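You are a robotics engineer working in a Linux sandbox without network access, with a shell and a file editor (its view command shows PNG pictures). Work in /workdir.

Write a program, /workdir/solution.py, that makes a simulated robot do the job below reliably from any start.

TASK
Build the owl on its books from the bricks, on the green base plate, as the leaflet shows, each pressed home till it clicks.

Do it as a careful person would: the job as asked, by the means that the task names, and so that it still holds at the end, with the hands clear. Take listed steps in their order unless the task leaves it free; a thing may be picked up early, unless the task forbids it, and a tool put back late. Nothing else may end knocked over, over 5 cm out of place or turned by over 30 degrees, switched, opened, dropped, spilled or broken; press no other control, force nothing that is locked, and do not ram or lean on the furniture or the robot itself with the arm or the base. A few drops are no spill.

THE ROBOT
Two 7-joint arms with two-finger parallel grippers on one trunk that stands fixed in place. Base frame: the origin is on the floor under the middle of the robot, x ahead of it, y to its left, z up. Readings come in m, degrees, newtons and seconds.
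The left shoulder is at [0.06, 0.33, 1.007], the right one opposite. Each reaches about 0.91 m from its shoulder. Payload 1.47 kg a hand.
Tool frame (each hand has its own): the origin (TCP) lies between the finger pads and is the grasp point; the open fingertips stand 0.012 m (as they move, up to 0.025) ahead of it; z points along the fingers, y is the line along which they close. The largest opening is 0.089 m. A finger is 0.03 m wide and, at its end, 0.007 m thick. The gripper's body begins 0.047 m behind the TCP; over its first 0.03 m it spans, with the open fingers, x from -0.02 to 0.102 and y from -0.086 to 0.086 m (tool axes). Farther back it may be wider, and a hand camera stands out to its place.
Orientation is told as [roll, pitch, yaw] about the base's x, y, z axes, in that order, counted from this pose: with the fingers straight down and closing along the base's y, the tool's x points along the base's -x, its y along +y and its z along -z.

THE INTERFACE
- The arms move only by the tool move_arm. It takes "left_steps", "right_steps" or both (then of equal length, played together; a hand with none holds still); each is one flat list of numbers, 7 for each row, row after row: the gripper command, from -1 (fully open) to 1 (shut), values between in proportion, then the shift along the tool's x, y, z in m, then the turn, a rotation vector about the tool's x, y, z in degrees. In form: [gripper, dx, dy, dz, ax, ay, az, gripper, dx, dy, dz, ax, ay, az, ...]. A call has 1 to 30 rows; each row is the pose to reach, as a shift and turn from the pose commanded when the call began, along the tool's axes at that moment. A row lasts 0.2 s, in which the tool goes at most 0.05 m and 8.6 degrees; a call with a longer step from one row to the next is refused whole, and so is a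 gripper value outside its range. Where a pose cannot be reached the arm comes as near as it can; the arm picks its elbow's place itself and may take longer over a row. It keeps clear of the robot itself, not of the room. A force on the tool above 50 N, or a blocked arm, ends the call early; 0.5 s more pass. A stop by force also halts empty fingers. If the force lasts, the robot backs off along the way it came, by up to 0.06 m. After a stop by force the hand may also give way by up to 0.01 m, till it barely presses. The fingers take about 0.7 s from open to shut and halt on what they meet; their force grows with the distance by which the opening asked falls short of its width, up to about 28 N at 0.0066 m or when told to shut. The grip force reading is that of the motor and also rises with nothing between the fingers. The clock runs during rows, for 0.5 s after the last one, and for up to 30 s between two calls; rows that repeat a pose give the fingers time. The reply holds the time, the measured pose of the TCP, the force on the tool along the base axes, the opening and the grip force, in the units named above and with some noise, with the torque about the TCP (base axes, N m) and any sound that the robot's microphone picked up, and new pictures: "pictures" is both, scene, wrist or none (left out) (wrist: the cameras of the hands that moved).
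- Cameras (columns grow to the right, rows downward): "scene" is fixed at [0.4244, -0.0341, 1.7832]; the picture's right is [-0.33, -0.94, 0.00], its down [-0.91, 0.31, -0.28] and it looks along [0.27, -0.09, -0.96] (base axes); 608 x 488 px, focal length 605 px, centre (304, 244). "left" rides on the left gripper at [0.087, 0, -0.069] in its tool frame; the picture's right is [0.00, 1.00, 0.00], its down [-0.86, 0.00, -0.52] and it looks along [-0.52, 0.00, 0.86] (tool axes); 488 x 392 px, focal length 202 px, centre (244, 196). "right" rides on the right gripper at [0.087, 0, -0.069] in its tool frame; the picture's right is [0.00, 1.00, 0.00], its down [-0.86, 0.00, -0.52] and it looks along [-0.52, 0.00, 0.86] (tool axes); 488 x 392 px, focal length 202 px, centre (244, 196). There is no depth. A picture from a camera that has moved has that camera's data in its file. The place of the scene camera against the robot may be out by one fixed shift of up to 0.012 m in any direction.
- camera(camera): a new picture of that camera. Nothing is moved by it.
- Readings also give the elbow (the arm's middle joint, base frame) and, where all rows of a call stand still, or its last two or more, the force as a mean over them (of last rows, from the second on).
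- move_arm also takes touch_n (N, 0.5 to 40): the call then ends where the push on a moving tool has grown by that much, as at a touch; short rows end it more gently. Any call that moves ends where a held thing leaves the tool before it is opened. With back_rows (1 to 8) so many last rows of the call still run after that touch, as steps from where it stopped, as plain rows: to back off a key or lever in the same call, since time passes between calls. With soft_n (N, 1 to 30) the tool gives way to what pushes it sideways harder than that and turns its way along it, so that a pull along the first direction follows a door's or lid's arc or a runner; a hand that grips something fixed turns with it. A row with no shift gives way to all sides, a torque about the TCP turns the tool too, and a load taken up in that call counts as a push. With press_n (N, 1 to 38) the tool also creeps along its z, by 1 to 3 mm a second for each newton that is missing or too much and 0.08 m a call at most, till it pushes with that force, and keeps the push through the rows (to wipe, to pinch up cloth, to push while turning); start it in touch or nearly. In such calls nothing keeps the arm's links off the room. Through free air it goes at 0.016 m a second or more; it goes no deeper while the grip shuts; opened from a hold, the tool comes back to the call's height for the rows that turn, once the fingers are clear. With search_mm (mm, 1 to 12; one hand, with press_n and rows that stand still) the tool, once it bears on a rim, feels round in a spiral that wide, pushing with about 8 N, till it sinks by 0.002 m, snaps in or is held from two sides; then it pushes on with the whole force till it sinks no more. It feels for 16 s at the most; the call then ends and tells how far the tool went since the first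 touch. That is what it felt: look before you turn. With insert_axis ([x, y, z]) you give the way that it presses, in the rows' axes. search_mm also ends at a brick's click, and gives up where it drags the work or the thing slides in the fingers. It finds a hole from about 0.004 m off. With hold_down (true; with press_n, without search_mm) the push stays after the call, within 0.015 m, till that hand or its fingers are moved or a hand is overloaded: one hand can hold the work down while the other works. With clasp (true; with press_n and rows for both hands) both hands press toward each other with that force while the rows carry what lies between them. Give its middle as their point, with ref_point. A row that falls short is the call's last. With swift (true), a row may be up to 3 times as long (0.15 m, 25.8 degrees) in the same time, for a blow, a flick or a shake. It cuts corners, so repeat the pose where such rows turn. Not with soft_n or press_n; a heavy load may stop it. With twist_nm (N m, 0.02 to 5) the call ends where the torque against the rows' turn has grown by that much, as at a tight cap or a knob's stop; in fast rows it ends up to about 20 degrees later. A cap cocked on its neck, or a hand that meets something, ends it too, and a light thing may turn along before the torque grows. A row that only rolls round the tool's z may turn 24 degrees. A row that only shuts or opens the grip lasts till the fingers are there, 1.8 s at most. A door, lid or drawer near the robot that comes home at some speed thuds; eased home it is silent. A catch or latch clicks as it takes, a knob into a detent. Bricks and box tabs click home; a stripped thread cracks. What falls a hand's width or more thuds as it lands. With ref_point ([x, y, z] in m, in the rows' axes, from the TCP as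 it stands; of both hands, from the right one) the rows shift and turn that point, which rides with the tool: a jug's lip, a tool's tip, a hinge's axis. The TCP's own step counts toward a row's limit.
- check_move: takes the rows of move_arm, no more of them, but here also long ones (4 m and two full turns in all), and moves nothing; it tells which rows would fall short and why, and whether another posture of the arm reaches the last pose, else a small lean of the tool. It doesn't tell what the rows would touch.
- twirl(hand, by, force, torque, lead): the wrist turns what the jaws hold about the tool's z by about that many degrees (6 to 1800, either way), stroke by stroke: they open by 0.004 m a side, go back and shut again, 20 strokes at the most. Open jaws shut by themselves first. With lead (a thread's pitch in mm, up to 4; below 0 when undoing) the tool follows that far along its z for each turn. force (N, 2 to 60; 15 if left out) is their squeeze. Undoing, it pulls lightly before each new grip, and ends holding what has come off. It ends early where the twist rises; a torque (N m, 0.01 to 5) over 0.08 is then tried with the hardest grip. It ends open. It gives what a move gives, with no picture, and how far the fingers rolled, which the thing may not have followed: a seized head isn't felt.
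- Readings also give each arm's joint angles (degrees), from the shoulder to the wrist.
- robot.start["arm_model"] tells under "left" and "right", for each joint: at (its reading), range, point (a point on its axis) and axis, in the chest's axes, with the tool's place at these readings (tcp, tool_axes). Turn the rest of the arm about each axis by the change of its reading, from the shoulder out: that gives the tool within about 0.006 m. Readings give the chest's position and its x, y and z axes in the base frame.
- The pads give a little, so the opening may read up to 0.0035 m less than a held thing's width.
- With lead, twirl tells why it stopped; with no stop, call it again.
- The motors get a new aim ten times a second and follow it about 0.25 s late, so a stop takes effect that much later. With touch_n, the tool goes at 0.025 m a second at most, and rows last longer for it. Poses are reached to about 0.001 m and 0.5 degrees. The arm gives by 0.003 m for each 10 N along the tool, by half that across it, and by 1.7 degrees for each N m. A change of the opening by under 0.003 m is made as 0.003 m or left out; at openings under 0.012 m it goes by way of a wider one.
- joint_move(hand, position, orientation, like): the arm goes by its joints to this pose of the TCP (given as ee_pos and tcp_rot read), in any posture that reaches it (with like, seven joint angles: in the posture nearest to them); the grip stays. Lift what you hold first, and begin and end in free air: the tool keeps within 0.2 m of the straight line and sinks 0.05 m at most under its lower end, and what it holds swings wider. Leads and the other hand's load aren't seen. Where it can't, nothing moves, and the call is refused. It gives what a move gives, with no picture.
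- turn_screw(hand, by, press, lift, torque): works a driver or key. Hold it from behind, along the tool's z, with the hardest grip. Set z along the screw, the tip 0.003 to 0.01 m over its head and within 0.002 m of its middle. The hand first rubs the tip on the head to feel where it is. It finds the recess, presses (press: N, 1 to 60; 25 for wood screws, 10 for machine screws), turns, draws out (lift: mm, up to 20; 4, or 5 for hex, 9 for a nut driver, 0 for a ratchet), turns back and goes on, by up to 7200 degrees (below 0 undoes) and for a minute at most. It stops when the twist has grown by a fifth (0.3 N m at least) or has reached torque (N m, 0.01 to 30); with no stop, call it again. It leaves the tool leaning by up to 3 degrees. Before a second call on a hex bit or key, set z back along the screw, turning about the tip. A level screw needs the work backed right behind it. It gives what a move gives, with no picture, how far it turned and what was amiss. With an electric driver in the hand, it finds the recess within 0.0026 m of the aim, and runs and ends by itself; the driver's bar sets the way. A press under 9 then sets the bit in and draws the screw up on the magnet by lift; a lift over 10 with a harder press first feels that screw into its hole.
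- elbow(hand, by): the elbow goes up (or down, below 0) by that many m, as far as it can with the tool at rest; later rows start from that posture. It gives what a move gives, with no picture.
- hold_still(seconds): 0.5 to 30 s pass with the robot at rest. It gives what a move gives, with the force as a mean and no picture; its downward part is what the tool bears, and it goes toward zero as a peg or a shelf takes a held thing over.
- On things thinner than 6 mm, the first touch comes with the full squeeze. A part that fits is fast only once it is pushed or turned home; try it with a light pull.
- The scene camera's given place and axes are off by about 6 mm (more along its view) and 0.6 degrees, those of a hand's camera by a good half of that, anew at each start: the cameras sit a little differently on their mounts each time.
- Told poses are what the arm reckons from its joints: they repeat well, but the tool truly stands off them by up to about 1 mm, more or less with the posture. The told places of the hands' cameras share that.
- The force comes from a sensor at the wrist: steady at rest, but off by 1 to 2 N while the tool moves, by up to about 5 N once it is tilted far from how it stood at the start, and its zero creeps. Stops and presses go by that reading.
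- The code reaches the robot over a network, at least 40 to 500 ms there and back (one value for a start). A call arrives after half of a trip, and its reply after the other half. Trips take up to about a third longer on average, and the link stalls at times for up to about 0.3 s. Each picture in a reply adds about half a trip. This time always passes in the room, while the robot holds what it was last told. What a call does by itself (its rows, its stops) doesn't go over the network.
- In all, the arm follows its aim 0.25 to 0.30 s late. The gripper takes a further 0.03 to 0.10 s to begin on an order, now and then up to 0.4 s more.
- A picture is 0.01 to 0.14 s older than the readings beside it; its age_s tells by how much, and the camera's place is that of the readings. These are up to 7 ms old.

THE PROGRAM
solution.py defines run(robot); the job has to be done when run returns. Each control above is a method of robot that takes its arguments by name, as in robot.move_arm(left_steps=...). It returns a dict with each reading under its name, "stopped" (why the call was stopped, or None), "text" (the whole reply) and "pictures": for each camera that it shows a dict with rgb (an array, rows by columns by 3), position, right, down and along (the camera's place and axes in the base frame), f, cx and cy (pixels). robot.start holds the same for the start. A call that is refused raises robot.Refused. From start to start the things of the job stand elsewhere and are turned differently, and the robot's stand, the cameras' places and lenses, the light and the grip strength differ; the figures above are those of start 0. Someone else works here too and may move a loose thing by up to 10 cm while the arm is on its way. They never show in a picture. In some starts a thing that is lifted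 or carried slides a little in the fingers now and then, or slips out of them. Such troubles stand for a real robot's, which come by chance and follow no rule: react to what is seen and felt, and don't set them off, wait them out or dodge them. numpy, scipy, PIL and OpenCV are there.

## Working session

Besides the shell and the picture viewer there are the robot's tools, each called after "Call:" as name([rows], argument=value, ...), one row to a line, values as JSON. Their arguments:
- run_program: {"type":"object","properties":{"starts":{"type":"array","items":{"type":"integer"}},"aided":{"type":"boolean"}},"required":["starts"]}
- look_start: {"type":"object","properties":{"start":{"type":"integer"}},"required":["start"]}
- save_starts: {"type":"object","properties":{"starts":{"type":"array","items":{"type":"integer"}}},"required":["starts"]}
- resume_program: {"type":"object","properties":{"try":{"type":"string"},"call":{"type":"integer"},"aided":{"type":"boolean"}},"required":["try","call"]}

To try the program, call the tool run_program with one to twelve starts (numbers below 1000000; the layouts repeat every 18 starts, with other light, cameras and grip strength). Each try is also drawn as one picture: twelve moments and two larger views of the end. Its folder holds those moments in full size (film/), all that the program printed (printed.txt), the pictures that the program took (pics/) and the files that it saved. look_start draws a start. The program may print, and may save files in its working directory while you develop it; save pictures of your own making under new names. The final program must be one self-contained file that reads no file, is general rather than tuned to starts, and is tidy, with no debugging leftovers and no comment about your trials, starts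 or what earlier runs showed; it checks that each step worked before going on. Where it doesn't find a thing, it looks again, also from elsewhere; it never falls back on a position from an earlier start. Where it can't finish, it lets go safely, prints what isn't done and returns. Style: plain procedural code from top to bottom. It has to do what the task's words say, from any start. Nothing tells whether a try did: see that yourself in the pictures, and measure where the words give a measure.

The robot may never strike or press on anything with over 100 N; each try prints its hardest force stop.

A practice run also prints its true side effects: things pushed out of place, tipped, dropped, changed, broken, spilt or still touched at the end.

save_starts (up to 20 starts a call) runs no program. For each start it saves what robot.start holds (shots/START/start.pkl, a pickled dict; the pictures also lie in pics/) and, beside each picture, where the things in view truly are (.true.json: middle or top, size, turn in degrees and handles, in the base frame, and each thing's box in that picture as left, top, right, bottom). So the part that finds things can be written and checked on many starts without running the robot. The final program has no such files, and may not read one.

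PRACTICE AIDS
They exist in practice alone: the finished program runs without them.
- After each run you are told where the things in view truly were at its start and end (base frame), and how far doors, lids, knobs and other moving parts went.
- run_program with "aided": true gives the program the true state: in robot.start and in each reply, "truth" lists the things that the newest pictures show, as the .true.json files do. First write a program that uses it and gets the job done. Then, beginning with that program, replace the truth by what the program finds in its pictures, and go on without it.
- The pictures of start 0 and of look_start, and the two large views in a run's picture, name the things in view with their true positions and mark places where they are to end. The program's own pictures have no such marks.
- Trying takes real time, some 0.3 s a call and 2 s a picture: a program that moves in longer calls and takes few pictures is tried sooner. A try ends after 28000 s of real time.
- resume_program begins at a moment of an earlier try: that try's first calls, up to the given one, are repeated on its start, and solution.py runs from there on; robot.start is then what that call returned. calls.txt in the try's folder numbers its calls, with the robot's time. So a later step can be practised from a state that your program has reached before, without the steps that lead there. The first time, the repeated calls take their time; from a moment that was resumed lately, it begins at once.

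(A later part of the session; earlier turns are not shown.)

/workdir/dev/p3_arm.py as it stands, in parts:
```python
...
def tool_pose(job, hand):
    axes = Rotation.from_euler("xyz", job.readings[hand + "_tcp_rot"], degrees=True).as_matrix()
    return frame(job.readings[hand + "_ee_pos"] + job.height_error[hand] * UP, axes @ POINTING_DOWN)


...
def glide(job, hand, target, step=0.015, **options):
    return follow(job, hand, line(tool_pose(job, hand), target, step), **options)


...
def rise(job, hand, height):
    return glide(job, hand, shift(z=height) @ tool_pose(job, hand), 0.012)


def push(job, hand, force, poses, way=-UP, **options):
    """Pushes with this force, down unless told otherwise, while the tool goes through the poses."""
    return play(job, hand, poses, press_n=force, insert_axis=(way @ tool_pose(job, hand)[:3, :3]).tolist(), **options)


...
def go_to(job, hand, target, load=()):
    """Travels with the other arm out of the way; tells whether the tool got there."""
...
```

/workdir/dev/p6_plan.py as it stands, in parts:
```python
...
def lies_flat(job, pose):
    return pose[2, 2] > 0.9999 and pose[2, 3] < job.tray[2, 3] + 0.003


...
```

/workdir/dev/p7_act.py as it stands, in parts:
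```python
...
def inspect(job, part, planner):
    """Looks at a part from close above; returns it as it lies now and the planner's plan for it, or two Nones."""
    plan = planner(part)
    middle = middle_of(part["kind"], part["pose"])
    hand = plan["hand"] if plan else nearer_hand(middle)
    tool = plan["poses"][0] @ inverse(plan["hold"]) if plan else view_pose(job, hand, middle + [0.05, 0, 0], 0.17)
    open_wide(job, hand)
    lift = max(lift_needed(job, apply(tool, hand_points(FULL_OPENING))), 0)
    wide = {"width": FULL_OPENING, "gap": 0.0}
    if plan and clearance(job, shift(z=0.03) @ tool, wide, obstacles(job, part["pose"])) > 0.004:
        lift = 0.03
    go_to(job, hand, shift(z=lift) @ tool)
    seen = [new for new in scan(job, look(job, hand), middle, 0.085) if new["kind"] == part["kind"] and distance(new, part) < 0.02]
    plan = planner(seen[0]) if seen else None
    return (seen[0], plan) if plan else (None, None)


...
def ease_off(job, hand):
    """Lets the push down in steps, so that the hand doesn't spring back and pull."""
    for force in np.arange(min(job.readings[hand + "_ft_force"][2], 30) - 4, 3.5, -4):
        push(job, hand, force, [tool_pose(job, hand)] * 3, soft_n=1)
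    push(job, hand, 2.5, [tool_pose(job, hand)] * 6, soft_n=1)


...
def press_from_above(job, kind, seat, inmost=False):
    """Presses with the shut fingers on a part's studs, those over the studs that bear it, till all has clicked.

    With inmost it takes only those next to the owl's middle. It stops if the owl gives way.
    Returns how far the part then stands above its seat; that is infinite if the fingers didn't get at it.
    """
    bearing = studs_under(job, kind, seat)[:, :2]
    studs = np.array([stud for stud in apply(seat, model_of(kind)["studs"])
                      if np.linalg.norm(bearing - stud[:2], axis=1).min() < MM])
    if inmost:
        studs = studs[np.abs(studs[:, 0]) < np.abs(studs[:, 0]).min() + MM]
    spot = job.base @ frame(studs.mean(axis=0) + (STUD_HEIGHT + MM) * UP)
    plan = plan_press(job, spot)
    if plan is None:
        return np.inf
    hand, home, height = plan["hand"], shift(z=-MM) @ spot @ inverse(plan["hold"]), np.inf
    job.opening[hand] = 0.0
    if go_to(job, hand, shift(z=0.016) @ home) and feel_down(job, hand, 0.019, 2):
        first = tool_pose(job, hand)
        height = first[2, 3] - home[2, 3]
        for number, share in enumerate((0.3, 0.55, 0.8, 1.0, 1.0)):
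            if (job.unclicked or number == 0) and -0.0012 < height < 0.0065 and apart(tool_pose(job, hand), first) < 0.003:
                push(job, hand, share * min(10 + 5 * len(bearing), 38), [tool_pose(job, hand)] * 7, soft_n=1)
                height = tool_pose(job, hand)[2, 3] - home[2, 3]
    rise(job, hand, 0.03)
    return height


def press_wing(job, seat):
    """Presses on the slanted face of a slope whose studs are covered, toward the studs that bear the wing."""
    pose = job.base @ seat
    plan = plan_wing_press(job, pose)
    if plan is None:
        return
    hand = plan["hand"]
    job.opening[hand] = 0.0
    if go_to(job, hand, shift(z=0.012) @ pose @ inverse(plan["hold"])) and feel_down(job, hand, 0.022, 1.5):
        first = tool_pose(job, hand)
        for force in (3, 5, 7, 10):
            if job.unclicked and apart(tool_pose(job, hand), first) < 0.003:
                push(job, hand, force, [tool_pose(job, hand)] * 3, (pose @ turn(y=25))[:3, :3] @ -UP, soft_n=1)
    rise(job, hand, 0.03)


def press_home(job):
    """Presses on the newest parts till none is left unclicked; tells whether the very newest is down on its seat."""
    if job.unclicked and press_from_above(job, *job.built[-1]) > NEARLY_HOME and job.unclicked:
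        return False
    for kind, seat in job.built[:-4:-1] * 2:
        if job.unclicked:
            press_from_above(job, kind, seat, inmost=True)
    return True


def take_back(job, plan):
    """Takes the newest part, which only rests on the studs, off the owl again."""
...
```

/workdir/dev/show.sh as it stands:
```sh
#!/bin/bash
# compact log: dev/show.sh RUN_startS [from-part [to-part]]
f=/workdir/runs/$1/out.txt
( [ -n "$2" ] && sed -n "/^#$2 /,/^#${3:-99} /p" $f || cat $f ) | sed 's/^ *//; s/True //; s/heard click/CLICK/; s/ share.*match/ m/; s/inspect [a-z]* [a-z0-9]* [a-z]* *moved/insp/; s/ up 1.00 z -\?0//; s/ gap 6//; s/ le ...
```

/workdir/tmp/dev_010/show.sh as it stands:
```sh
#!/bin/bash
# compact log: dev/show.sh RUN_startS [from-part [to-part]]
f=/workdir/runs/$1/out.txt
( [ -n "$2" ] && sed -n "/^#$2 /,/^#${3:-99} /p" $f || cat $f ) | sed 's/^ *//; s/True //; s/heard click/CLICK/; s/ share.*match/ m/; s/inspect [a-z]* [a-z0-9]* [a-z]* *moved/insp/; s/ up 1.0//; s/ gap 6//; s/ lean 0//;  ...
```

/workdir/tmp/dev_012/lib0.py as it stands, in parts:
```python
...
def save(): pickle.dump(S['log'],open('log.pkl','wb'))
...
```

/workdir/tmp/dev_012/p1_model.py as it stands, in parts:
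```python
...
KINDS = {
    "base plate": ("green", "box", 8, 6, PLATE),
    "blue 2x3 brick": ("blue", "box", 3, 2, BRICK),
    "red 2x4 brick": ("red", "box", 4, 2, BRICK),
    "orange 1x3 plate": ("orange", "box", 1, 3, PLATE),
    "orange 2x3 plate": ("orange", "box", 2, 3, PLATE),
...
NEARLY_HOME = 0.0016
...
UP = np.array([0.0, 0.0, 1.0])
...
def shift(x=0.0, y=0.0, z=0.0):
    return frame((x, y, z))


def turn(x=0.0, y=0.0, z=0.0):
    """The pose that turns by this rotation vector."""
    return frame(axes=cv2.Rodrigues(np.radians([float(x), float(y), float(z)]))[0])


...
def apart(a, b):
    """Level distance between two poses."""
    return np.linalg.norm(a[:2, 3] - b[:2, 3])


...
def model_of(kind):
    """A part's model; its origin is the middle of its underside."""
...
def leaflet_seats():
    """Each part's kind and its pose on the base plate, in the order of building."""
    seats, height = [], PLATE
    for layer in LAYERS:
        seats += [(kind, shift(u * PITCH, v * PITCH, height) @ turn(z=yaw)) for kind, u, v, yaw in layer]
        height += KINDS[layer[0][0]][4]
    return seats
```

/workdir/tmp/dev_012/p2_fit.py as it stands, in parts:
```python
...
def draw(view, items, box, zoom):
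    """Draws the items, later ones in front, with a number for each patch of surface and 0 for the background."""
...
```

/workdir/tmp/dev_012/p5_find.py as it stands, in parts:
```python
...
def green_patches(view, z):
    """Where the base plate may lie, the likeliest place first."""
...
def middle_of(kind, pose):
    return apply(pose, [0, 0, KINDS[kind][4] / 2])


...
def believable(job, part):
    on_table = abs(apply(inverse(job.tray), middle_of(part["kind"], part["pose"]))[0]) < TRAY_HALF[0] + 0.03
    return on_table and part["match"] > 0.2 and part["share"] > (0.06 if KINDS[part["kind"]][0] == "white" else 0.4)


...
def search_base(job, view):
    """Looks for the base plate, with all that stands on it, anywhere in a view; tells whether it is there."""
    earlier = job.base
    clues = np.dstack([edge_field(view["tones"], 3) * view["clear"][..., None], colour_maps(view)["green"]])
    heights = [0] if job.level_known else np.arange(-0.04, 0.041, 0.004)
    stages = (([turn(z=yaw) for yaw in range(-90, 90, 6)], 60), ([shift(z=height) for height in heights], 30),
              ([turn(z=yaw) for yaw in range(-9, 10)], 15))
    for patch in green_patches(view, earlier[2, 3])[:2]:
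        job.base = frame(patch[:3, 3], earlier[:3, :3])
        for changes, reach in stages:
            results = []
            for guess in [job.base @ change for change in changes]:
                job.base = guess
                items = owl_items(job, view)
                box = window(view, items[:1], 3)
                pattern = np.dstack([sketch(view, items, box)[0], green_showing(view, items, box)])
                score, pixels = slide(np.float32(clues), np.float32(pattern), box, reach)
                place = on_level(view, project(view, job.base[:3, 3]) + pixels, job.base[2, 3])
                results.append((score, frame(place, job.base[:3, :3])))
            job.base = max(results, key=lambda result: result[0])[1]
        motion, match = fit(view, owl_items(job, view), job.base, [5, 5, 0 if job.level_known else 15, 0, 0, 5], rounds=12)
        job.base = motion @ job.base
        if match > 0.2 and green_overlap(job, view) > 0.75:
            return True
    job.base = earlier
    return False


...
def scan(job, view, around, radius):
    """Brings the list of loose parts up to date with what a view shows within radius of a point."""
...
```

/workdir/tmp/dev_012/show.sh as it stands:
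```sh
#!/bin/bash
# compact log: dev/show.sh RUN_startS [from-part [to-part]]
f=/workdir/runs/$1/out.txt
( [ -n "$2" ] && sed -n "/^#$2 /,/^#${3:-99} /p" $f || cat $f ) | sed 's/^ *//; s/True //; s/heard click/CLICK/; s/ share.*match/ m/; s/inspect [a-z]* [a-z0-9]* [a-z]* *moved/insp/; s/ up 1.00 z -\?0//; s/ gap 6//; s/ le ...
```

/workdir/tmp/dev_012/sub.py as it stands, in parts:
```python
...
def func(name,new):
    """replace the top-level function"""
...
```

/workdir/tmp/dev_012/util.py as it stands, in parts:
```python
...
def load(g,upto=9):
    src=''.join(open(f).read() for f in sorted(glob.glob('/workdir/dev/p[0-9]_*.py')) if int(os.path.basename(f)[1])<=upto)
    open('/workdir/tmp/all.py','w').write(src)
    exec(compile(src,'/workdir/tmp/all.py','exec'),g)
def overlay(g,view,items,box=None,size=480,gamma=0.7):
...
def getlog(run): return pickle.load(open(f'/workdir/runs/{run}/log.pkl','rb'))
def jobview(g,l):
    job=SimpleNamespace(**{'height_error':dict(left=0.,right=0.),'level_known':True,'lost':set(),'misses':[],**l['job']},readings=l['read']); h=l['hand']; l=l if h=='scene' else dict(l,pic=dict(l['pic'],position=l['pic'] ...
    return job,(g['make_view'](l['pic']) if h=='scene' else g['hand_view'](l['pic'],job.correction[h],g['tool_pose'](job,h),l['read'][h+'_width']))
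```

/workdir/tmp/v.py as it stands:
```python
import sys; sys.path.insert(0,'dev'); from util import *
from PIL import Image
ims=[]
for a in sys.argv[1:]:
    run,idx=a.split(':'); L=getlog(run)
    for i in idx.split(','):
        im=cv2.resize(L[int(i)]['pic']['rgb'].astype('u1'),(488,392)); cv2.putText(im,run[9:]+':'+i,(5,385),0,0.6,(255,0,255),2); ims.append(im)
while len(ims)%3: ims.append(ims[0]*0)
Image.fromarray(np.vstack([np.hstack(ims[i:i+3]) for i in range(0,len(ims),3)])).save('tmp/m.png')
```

```bash
cd /workdir && cat > tmp/e.py <<'E'
import sys; sys.path.insert(0,'dev'); from sub import *
func('press_home','''
def press_home(job):
    """Presses on the newest parts and the wings till all has clicked; tells whether the very newest is down on its seat."""
    if job.unclicked and press_from_above(job, *job.built[-1]) > NEARLY_HOME and job.unclicked:
        return False
    wings = [(kind, seat) for kind, seat in job.built[:-3] if kind == "brown slope"]
    for kind, seat in (job.built[:-4:-1] + wings) * 2:
        if job.unclicked and press_from_above(job, kind, seat, inmost=True) == np.inf and kind == "brown slope":
            press_wing(job, seat)
    return True
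''')
sub('''        first = tool_pose(job, hand)
        height = first[2, 3] - home[2, 3]
        for number, share in enumerate((0.3, 0.55, 0.8, 1.0, 1.0)):
            if (job.unclicked or number == 0) and -0.0012 < height < 0.0065 and apart(tool_pose(job, hand), first) < 0.003:
                push(job, hand, share * min(10 + 5 * len(bearing), 38), [tool_pose(job, hand)] * 7, soft_n=1)
                height = tool_pose(job, hand)[2, 3] - home[2, 3]
    rise(job, hand, 0.03)''','''        first, unclicked = tool_pose(job, hand), job.unclicked
        height = first[2, 3] - home[2, 3]
        for number, force in enumerate(min(10 + 5 * len(bearing), 38) * np.array([0.3, 0.5, 0.65, 0.8, 1, 1])):
            wanted = (job.unclicked or number == 0) and (height > NEARLY_HOME or force < 20 or len(bearing) > 4)
            steady = -0.0012 < height < 0.0065 and apart(tool_pose(job, hand), first) < 0.003 and job.unclicked <= unclicked
            if wanted and steady:
                push(job, hand, force, [tool_pose(job, hand)] * 7, soft_n=1)
                height = tool_pose(job, hand)[2, 3] - home[2, 3]
        ease_off(job, hand)
    rise(job, hand, 0.03)''')
sub("for force in (3, 5, 7, 10):","for force in (3, 5, 7, 9, 11, 13):")
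sub('''(pose @ turn(y=25))[:3, :3] @ -UP, soft_n=1)
    rise(job, hand, 0.03)''','''way, soft_n=1)
        glide(job, hand, shift(*-0.008 * way) @ tool_pose(job, hand), 0.002)
    rise(job, hand, 0.03)''')
sub('''    hand = plan["hand"]
    job.opening[hand] = 0.0
    if go_to(job, hand, shift(z=0.012)''','''    hand, way = plan["hand"], (pose @ turn(y=22))[:3, :3] @ -UP
    job.opening[hand] = 0.0
    if go_to(job, hand, shift(z=0.012)''')
sub("for patch in green_patches(view, earlier[2, 3])[:2]:","for patch in green_patches(view, earlier[2, 3])[:2] + [earlier] * job.level_known:")
E
python tmp/e.py; python tmp/v.py 012_start38:10,11,13 011_start30:25,28,29; dev/show.sh 012_start38 0 1 | cut -c700-1800
```

```text
6 [ 0. -0.4 -0. ] 0.4 | CARRY_ASIDE  | LOOK_FOR  | pic 17 | pic 18 | insp 1.2 m 0.42 right tw 41 w 47 cost 2.0/2.3 at [0.682, -0.259] | take 47.5 [-0. -0.4 -0. ] 2.7 | pic 19 | hold 0.415 [ 0.2 -0.2 0.3] [-0. -0. 0.] | sight 0.476 1.0 [ 0.7 0.1 0. 0. 0. -0.1] | push 4 [ 0. -0.5 3.9] [ 0.1 -1.5 2.4] 3 | push 13.2  2.1 12 | CLICK | push 19.2  -0.7 19 | 
```

View /workdir/tmp/m.png

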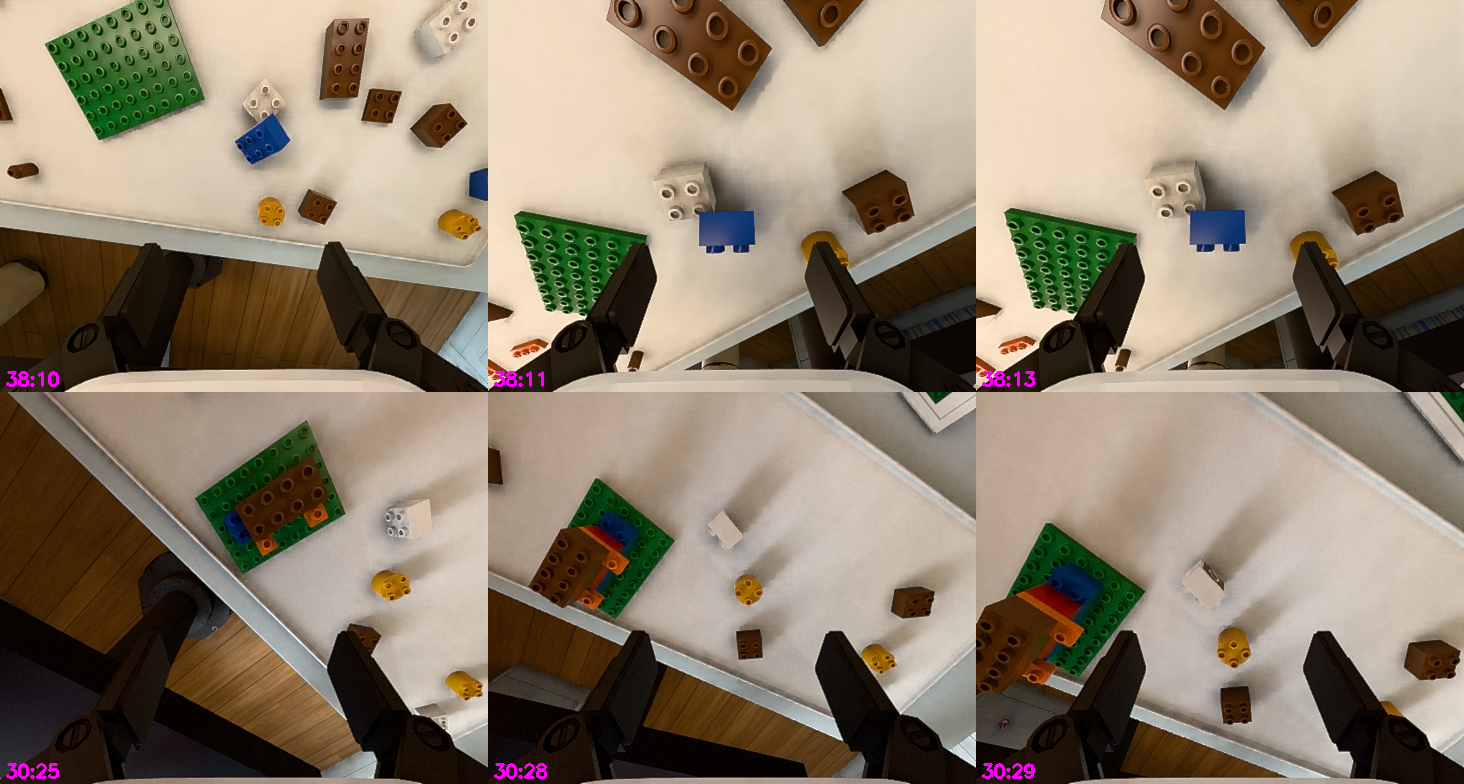

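```bash
cd /workdir
cat > tmp/d2.py <<'E'
import sys; sys.path.insert(0,'dev'); from util import *
load(globals()); g=globals()
_i=identify; ims=[]
def identify(job,view,*a):
    r=_i(job,view,*a); q=r[0]
    if not(lies_flat(job,q['pose']) and believable(job,q)) and KINDS[q['kind']][0] in cols:
        print('  ',believable(job,q),middle_of(q['kind'],q['pose']).round(3),' ; '.join(f"{q['kind'][-9:]} z{(middle_of(q['kind'],q['pose'])[2]-job.tray[2,3])*1e3:.0f} up{q['pose'][2,2]:.2f} m{q['match']:.2f} sh{q['share']:.2f} M{q['merit']:.0f}" for q in r[:3])); im=overlay(g,view,[(model_of(q['kind']),q['pose'])],size=200); cv2.putText(im,tag,(2,195),0,0.5,(255,0,255),1); ims.append(im)
    return r
for a in sys.argv[1:]:
    run,idx=a.split(':'); L=getlog(run)
    for i in map(int,idx.split(',')):
        job,v=jobview(g,L[i]); kind=leaflet_seats()[len(job.built)][0]; cols=[KINDS[kind][0]]; tag=f'{run[9:]}:{i}'
        print(tag,kind,[(t['centre'],t['tilt']) for t in L[i]['truth'] or [] if t['tilt']>5])
        scan(job,v,v['camera'][:3,3],0.28)
while len(ims)%7: ims.append(ims[0]*0)
from PIL import Image; Image.fromarray(np.vstack([np.hstack(ims[i:i+7]) for i in range(0,len(ims),7)])).save('tmp/m.png')
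E
echo "012_start38:10,11 011_start30:25,28,29 011_start24:48,49,50 011_start8:16,18 011_start18:17,19 011_start14:16,17 011_start20:25,26 011_start21:31,34 012_start47:47,48,49" > tmp/fallen.txt; time python tmp/d2.py $(cat tmp/fallen.txt)
```

```text
38:10 blue 2x3 brick [([0.684, -0.277, 0.772], 45)]
38:11 blue 2x3 brick [([0.684, -0.277, 0.772], 45)]
   False [ 0.68 -0.28  0.76] 2x3 brick z16 up-0.90 m-0.05 sh0.36 M81 ; 2x3 brick z15 up0.91 m-0.11 sh0.33 M63 ; 2x3 brick z10 up1.00 m-0.14 sh0.26 M55
30:25 white 2x2 brick [([0.589, -0.137, 0.755], 90)]
   True [ 0.59 -0.14  0.76] 2x2 brick z16 up0.00 m0.41 sh0.13 M122 ; 2x2 brick z10 up1.00 m0.04 sh-0.01 M0
   False [ 0.4  -0.17  0.76] 2x2 brick z18 up-0.10 m0.16 sh0.03 M4 ; 2x2 brick z14 up-0.39 m0.27 sh0.06 M4 ; 2x2 brick z11 up0.00 m-0.01 sh-0.00 M0
   True [ 0.41 -0.06  0.76] 2x2 brick z17 up-0.40 m0.33 sh0.06 M7 ; 2x2 brick z21 up0.90 m0.28 sh-0.01 M0 ; 2x2 brick z5 up1.00 m0.16 sh-0.06 M0
   False [0.46 0.01 0.77] 2x2 brick z26 up0.91 m0.26 sh0.03 M13 ; 2x2 brick z18 up0.15 m0.30 sh0.05 M12 ; 2x2 brick z11 up0.00 m0.25 sh-0.01 M0
30:28 white 2x2 brick [([0.589, -0.137, 0.755], 90)]
   False [ 0.4  -0.32  0.76] 2x2 brick z24 up-0.97 m0.27 sh0.00 M1 ; 2x2 brick z9 up-1.00 m0.19 sh-0.01 M0 ; 2x2 brick z5 up1.00 m0.18 sh-0.05 M0
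   True [ 0.46 -0.21  0.75] 2x2 brick z7 up1.00 m0.55 sh0.06 M7 ; 2x2 brick z15 up-0.97 m0.44 sh0.06 M7 ; 2x2 brick z10 up1.00 m-0.10 sh-0.02 M0
   True [ 0.59 -0.14  0.76] 2x2 brick z16 up0.00 m0.52 sh0.12 M15 ; 2x2 brick z10 up1.00 m0.16 sh0.03 M3
   False [ 0.4  -0.09  0.74] 2x2 brick z5 up1.00 m0.31 sh-0.01 M0 ; 2x2 brick z11 up0.00 m0.16 sh-0.00 M0
30:29 white 2x2 brick [([0.589, -0.137, 0.755], 90)]
   False [ 0.38 -0.19  0.75] 2x2 brick z7 up0.98 m0.51 sh0.02 M3 ; 2x2 brick z19 up-0.19 m0.10 sh0.00 M2 ; 2x2 brick z16 up0.00 m0.23 sh0.00 M1
   False [ 0.58 -0.14  0.76] 2x2 brick z17 up-0.89 m0.27 sh0.00 M0 ; 2x2 brick z10 up1.00 m0.25 sh-0.05 M0 ; 2x2 brick z14 up0.99 m0.26 sh-0.04 M0
24:48 brown slope [([0.587, 0.048, 0.767], 158)]
   False [0.59 0.05 0.77] 2x2 brick z16 up0.99 m0.30 sh0.30 M151 ; 2x2 brick z10 up1.00 m0.22 sh0.28 M131 ; own slope z10 up1.00 m0.23 sh0.26 M102
24:49 brown slope [([0.587, 0.048, 0.767], 158)]
   False [0.59 0.05 0.77] 2x2 brick z16 up0.98 m0.30 sh0.35 M148 ; 2x2 brick z10 up1.00 m0.22 sh0.33 M146 ; own slope z10 up1.00 m0.22 sh0.32 M117
24:50 brown slope [([0.587, 0.048, 0.767], 158)]
8:16 blue 2x3 brick [([0.631, -0.174, 0.771], 25)]
   True [ 0.63 -0.17  0.77] 2x3 brick z20 up0.94 m0.35 sh0.68 M684 ; 2x3 brick z18 up-0.97 m0.29 sh0.66 M300 ; 2x3 brick z14 up-1.00 m0.24 sh0.64 M165
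8:18 blue 2x3 brick [([0.645, -0.174, 0.771], 24)]
   False [ 0.64 -0.17  0.77] 2x3 brick z19 up-0.93 m0.18 sh0.61 M683 ; 2x3 brick z26 up0.17 m-0.00 sh0.46 M281 ; 2x3 brick z14 up-1.00 m0.13 sh0.55 M238
18:17 blue 2x3 brick [([0.582, -0.407, 0.748], 180)]
   True [ 0.58 -0.41  0.75] 2x3 brick z14 up-1.00 m0.28 sh0.64 M533 ; 2x3 brick z10 up1.00 m0.37 sh0.65 M506 ; 2x3 brick z16 up0.00 m0.04 sh0.50 M160
18:19 blue 2x3 brick [([0.57, -0.418, 0.76], 90)]
   True [ 0.57 -0.42  0.76] 2x3 brick z24 up0.00 m0.45 sh0.62 M557 ; 2x3 brick z24 up0.00 m0.36 sh0.54 M368 ; 2x3 brick z10 up1.00 m0.03 sh0.34 M88
   False [ 0.51 -0.4   0.76] 2x3 brick z27 up0.43 m0.21 sh0.12 M95 ; 2x3 brick z11 up0.00 m0.18 sh0.04 M15 ; 2x3 brick z19 up-0.88 m-0.19 sh0.05 M8
14:16 brown 2x2 plate [([0.51, -0.05, 0.749], 20)]
   True [ 0.51 -0.05  0.75] 2x2 plate z10 up0.93 m0.50 sh0.65 M723 ; 2x2 plate z3 up1.00 m0.09 sh0.57 M244 ; own slope z10 up1.00 m0.24 sh0.54 M191
   False [0.46 0.19 0.74] 2x2 plate z3 up1.00 m0.31 sh0.24 M105 ; und brick z10 up1.00 m0.59 sh0.45 M100 ; 2x2 plate z7 up-1.00 m0.38 sh0.23 M88
14:17 brown 2x2 plate [([0.51, -0.05, 0.749], 20)]
   True [ 0.51 -0.05  0.75] 2x2 plate z11 up0.93 m0.28 sh0.68 M779 ; 2x2 plate z3 up1.00 m0.04 sh0.52 M321 ; own slope z10 up1.00 m0.12 sh0.48 M180
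20:25 orange 1x3 plate [([0.682, -0.006, 0.765], 160)]
   True [ 0.68 -0.01  0.77] 1x3 plate z12 up0.90 m0.30 sh0.65 M242 ; 1x3 plate z3 up1.00 m0.21 sh0.58 M185 ; 1x3 plate z14 up-0.89 m0.28 sh0.63 M155
20:26 orange 1x3 plate [([0.682, -0.006, 0.765], 160)]
   True [ 0.68 -0.01  0.77] 1x3 plate z15 up0.93 m0.22 sh0.67 M292 ; 1x3 plate z16 up-0.92 m0.19 sh0.65 M262 ; 1x3 plate z7 up-1.00 m0.08 sh0.64 M172
21:31 brown 2x4 brick [([0.566, -0.054, 0.763], 180)]
   False [ 0.57 -0.05  0.76] 2x4 brick z10 up1.00 m0.31 sh0.36 M457 ; 2x4 brick z14 up-1.00 m0.26 sh0.36 M415
   False [0.47 0.27 0.76] 2x2 plate z3 up1.00 m0.55 sh0.16 M74 ; 2x2 brick z10 up1.00 m0.40 sh0.08 M70 ; 2x4 plate z3 up1.00 m0.51 sh0.10 M63
21:34 brown 2x4 brick [([0.566, -0.054, 0.763], 180)]
47:47 yellow round brick []
   False [ 0.6  -0.29  0.75] und brick z11 up0.00 m0.06 sh0.45 M163 ; und brick z19 up0.27 m0.06 sh0.46 M112 ; und brick z11 up0.00 m0.07 sh0.46 M108
47:48 yellow round brick []
   True [ 0.6  -0.29  0.75] und brick z12 up0.89 m0.45 sh0.72 M618 ; und brick z16 up-0.89 m0.15 sh0.61 M183 ; und brick z5 up1.00 m0.08 sh0.56 M69
47:49 yellow round brick []
   False [ 0.6  -0.29  0.75] und brick z11 up0.00 m0.08 sh0.48 M169 ; und brick z11 up0.00 m0.09 sh0.47 M146 ; und brick z20 up0.26 m0.07 sh0.48 M129
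real	1m1.746s
user	1m1.350s
sys	0m0.416s
```

View /workdir/tmp/m.png

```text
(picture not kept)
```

```bash
cd /workdir && sed -n 128,210p dev/p1_model.py
```

```text
def tip_length(opening):
    """How far the fingertips stand ahead of the TCP: the fingers swing on 55 mm links."""
    return np.sqrt(0.055 ** 2 - (0.0355 - (FULL_OPENING - opening) / 2) ** 2) - 0.030


def convex_model(points, studs=(), groups=()):
    """A convex body with studs on it. Studs of one group are taken to look alike."""
    points = np.array(points, float)
    planes = np.unique(ConvexHull(points).equations.round(7) + 0.0, axis=0)
    faces = []
    for plane in planes:
        corners = np.flatnonzero(np.abs(points @ plane[:3] + plane[3]) < 1e-6)
        spokes = points[corners] - points[corners].mean(axis=0)
        angles = np.arctan2(spokes @ np.cross(plane[:3], spokes[0]), spokes @ spokes[0])
        faces.append(corners[np.argsort(angles)])
    studs = np.reshape(studs, (-1, 3))
    rim = [(STUD_RADIUS * np.cos(a), STUD_RADIUS * np.sin(a), STUD_HEIGHT) for a in np.arange(8) * np.pi / 4]
    shades = [130 if n[2] > 0.9 else 95 if n[2] > 0.1 else 40 + 35 * abs(n[0]) + 70 * abs(n[2]) for n in planes]
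    shades += [65, 65, 65, 150, 10, 70] * len(set(groups))
    return {"points": points, "planes": planes, "faces": faces, "studs": studs, "groups": np.array(groups),
            "shades": shades, "outline": np.vstack([points, (studs[:, None] + rim).reshape(-1, 3)])}


def half_size(kind):
    return np.array(KINDS[kind][2:4]) * PITCH / 2 - SIDE_PLAY


@lru_cache(maxsize=None)
def model_of(kind):
    """A part's model; its origin is the middle of its underside."""
    colour, shape, nx, ny, height = KINDS[kind]
    a, b = half_size(kind)
    cells = list(product(range(1 if shape == "slope" else nx), range(ny)))
    if shape == "round":
        points = [(a * np.cos(t), a * np.sin(t), z) for t in np.arange(24) * np.pi / 12 for z in (0, height)]
    elif shape == "slope":
        points = [(x, y, z) for x, z in ((-a, 0), (a, 0), (a, SLOPE_LIP), (0, height), (-a, height)) for y in (-b, b)]
    else:
        points = list(product((-a, a), (-b, b), (0, height)))
    studs = [((i - (nx - 1) / 2) * PITCH, (j - (ny - 1) / 2) * PITCH, height) for i, j in cells]
    groups = [i // 2 * 3 + j // 2 if kind == "base plate" else 0 for i, j in cells]
    return dict(convex_model(points, studs, groups), colour=colour)


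@lru_cache(maxsize=None)
def solid_points(kind):
    """Points all through a part."""
    model = model_of(kind)
    counts = 4 * KINDS[kind][2] + 1, 4 * KINDS[kind][3] + 1, 2 + (KINDS[kind][4] > PLATE)
    grid = np.array(list(product(*map(np.linspace, model["points"].min(axis=0), model["points"].max(axis=0), counts))))
    inside = np.all(grid @ model["planes"][:, :3].T + model["planes"][:, 3] < 1e-5, axis=1)
    return np.vstack([grid[inside], model["outline"]])


def symmetry(kind):
    """The smallest turn about its upright axis after which a part is the same again."""
    _, shape, nx, ny, _ = KINDS[kind]
    if shape == "slope":
        return 360
    if shape == "round" and nx == 1:
        return 15
    return 90 if nx == ny else 180


# Pad, tip and shank of the finger on the tool's +y side, from the middle of the pad's front edge.
FINGER_BLOCKS = [((-0.014, 0.014), (0.0, 0.002), (-0.037, -0.0024)),
                 ((-0.016, 0.016), (0.002, 0.0067), (-0.0197, -0.003)),
                 ((-0.016, 0.016), (0.002, 0.0076), (-0.037, -0.0197))]
FINGER_MODELS = [convex_model(list(product(*block))) for block in FINGER_BLOCKS]


def finger_items(tool, opening):
    poses = [tool @ turn(z=side) @ shift(0, opening / 2, tip_length(opening)) for side in (0, 180)]
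    return [(FINGER_MODELS[block], pose) for pose in poses for block in (1, 2, 0)]


def leaflet_seats():
    """Each part's kind and its pose on the base plate, in the order of building."""
    seats, height = [], PLATE
    for layer in LAYERS:
        seats += [(kind, shift(u * PITCH, v * PITCH, height) @ turn(z=yaw)) for kind, u, v, yaw in layer]
        height += KINDS[layer[0][0]][4]
    return seats
```

```bash
cd /workdir
sed -n '/^def draw/,/^def window/p' dev/p2_fit.py | head -70; sed -n '/^def sketch/,/^def slide/p' dev/p2_fit.py; grep -n "shades" dev/p*.py | cut -c1-160; cat tmp/r.py
```

```text
def draw(view, items, box, zoom):
    """Draws the items, later ones in front, with a number for each patch of surface and 0 for the background."""
    canvas = np.zeros(((box[3] - box[1]) * zoom, (box[2] - box[0]) * zoom), np.int32)
    first = 1
    for model, pose in items:
        def to_canvas(points):
            return np.rint(((project(view, apply(pose, points)) - box[:2] + 0.5) * zoom - 0.5) * 16).astype(np.int32)

        eye = apply(inverse(pose), view["camera"][:3, 3])
        corners = to_canvas(model["points"])
        facing = np.flatnonzero(model["planes"] @ np.append(eye, 1) > 0)
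        polygons = [([corners[model["faces"][face]]], first + face) for face in facing]
        if len(model["studs"]):
            patches = [to_canvas(patch) for patch in stud_patches(model["studs"], eye)]
            studs = [(list(patch[model["groups"] == group]), first + len(model["faces"]) + 6 * group + number)
                     for number, patch in enumerate(patches) for group in range(model["groups"].max() + 1)]
            polygons = polygons + studs if eye[2] > model["studs"][0, 2] else studs + polygons
        for shapes, label in polygons:
            cv2.fillPoly(canvas, shapes, int(label), shift=4)
        first += len(model["shades"])
    return canvas


def paint(canvas, colours, zoom):
    return cv2.resize(np.take(colours, canvas, axis=0), None, fx=1 / zoom, fy=1 / zoom, interpolation=cv2.INTER_AREA)


def gradient_operator(rows, columns):
    """The sparse matrix that gives a flattened picture's smoothed slopes, across and then down."""
    def band(size, weights):
        return sparse.diags(weights, [0, 1, 2], shape=(size - 2, size), dtype=np.float32)

    smooth, slope = [0.25, 0.5, 0.25], [-0.5, 0.0, 0.5]
    return sparse.vstack([sparse.kron(band(rows, smooth), band(columns, slope), "csr"),
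                          sparse.kron(band(rows, slope), band(columns, smooth), "csr")], "csr")


def grown(mask, pixels):
    return cv2.dilate(mask.astype(np.uint8), np.ones((2 * pixels + 1, 2 * pixels + 1), np.uint8)) > 0


def filled_in(image, known, reach):
    """The image with its unknown pixels replaced by the known ones around them."""
    weight = known.astype(np.float32)[..., None] + 1e-5
    blend = cv2.GaussianBlur(image * weight, (0, 0), reach) / cv2.GaussianBlur(weight, (0, 0), reach)[..., None]
    return np.where(known[..., None], image, blend)


def refine(view, build, start, steps, spreads, rounds=6, zoom=4):
    """Adjusts the numbers from which build() makes its items till their drawing matches the picture.

    Every patch gets the colour that suits it best, so light and glare don't matter. steps are changes that move
    the drawing by about half a pixel; spreads tell how far from zero each number is likely to be.
    Returns the numbers and the share of the picture's edges there that the drawing explains.
    """
    values, steps, spreads = (np.array(numbers, float) for numbers in (start, steps, spreads))
    box = window(view, build(values), 8)
    image = crop(view["tones"], box)
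    usable = ~grown(crop(view["clear"], box) == 0, 1)
    rows, columns = usable.shape
    operator = gradient_operator(rows, columns)
    pixel = (np.arange(rows * zoom)[:, None] // zoom * columns + np.arange(columns * zoom) // zoom).ravel()
    explained = 0.0
    for _ in range(rounds):
        items = build(values)
        count = 1 + sum(len(model["shades"]) for model, _ in items)
        canvas = draw(view, items, box, zoom).ravel()
        drawn = np.flatnonzero(canvas)
        cover = sparse.csr_matrix((np.full(len(drawn), 1 / zoom ** 2, np.float32), (pixel[drawn], canvas[drawn])),
                                  shape=(rows * columns, count))
def sketch(view, items, box):
    """The items' edge field and silhouette."""
    shades = [255] + [shade for model, _ in items for shade in model["shades"]]
    palette = np.column_stack([shades, np.arange(len(shades)) > 0]).astype(np.float32)
    picture = paint(draw(view, items, box, 3), palette, 3)
    return edge_field(np.ascontiguousarray(picture[..., 0]), 18.0), picture[..., 1]


def slide(field, pattern, box, reach):
dev/p1_model.py:145:    shades = [130 if n[2] > 0.9 else 95 if n[2] > 0.1 else 40 + 35 * abs(n[0]) + 70 * abs(n[2]) for n in planes]
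dev/p1_model.py:146:    shades += [65, 65, 65, 150, 10, 70] * len(set(groups))
dev/p1_model.py:148:            "shades": shades, "outline": np.vstack([points, (studs[:, None] + rim).reshape(-1, 3)])}
dev/p2_fit.py:80:        first += len(model["shades"])
dev/p2_fit.py:126:        count = 1 + sum(len(model["shades"]) for model, _ in items)
dev/p2_fit.py:179:    shades = [255] + [shade for model, _ in items for shade in model["shades"]]
dev/p2_fit.py:180:    palette = np.column_stack([shades, np.arange(len(shades)) > 0]).astype(np.float32)
dev/p5_find.py:207:    return (labels > 0) & (labels <= len(items[0][0]["shades"]))
dev/p5_find.py:274:    own = np.array([""] + [model["colour"] for model, _ in items for _ in model["shades"]])
import sys; sys.path.insert(0,'dev'); from util import *
load(globals()); g=globals()
_v=voted; last={}
def voted(job,parts):
    r=_v(job,parts); r['second']=max([p['merit']/parts[0]['merit'] for p in parts if p['kind']!=r['kind']],default=0); return r
sec=[];n=0;t0=time.time()
for run in sys.argv[1:]:
  for d in sorted(glob.glob(f'runs/{run}')):
    L=getlog(d[5:])
    for i,a in enumerate(L[:53]):
        if i<9 or a['read'][a['hand']+'_width']<0.08: continue
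        job,v=jobview(g,a)
        if not job.loose or (d[-2:] in('t6','t8') and i>(38 if d[-1]=='6' else 18)): continue
        p=min(job.loose,key=lambda p:apart(p['pose'],v['tool']))
        if apart(p['pose'],v['tool'])>0.03: continue
        f=[q for q in scan(job,v,middle_of(p['kind'],p['pose']),0.03) if distance(p,q)<0.02]; n+=1
        if not f: print(d[5:],i,p['kind'],'NONE'); continue
        q=f[0]; sec.append(q['second'])
        if q['kind']!=p['kind'] or not lies_flat(job,q['pose']) or q['match']<0.29 or q['second']>0.7: print(d[5:],i,p['kind'],'->',q['kind'],f"z {(q['pose']-job.tray)[2,3]*1e3:.1f} up {q['pose'][2,2]:.3f} m {q['match']:.2f} 2nd {q['second']:.2f}",q['pose'][:2,3]*1e3)
print(n,np.percentile(sec,[90,99,100]),time.time()-t0)
```

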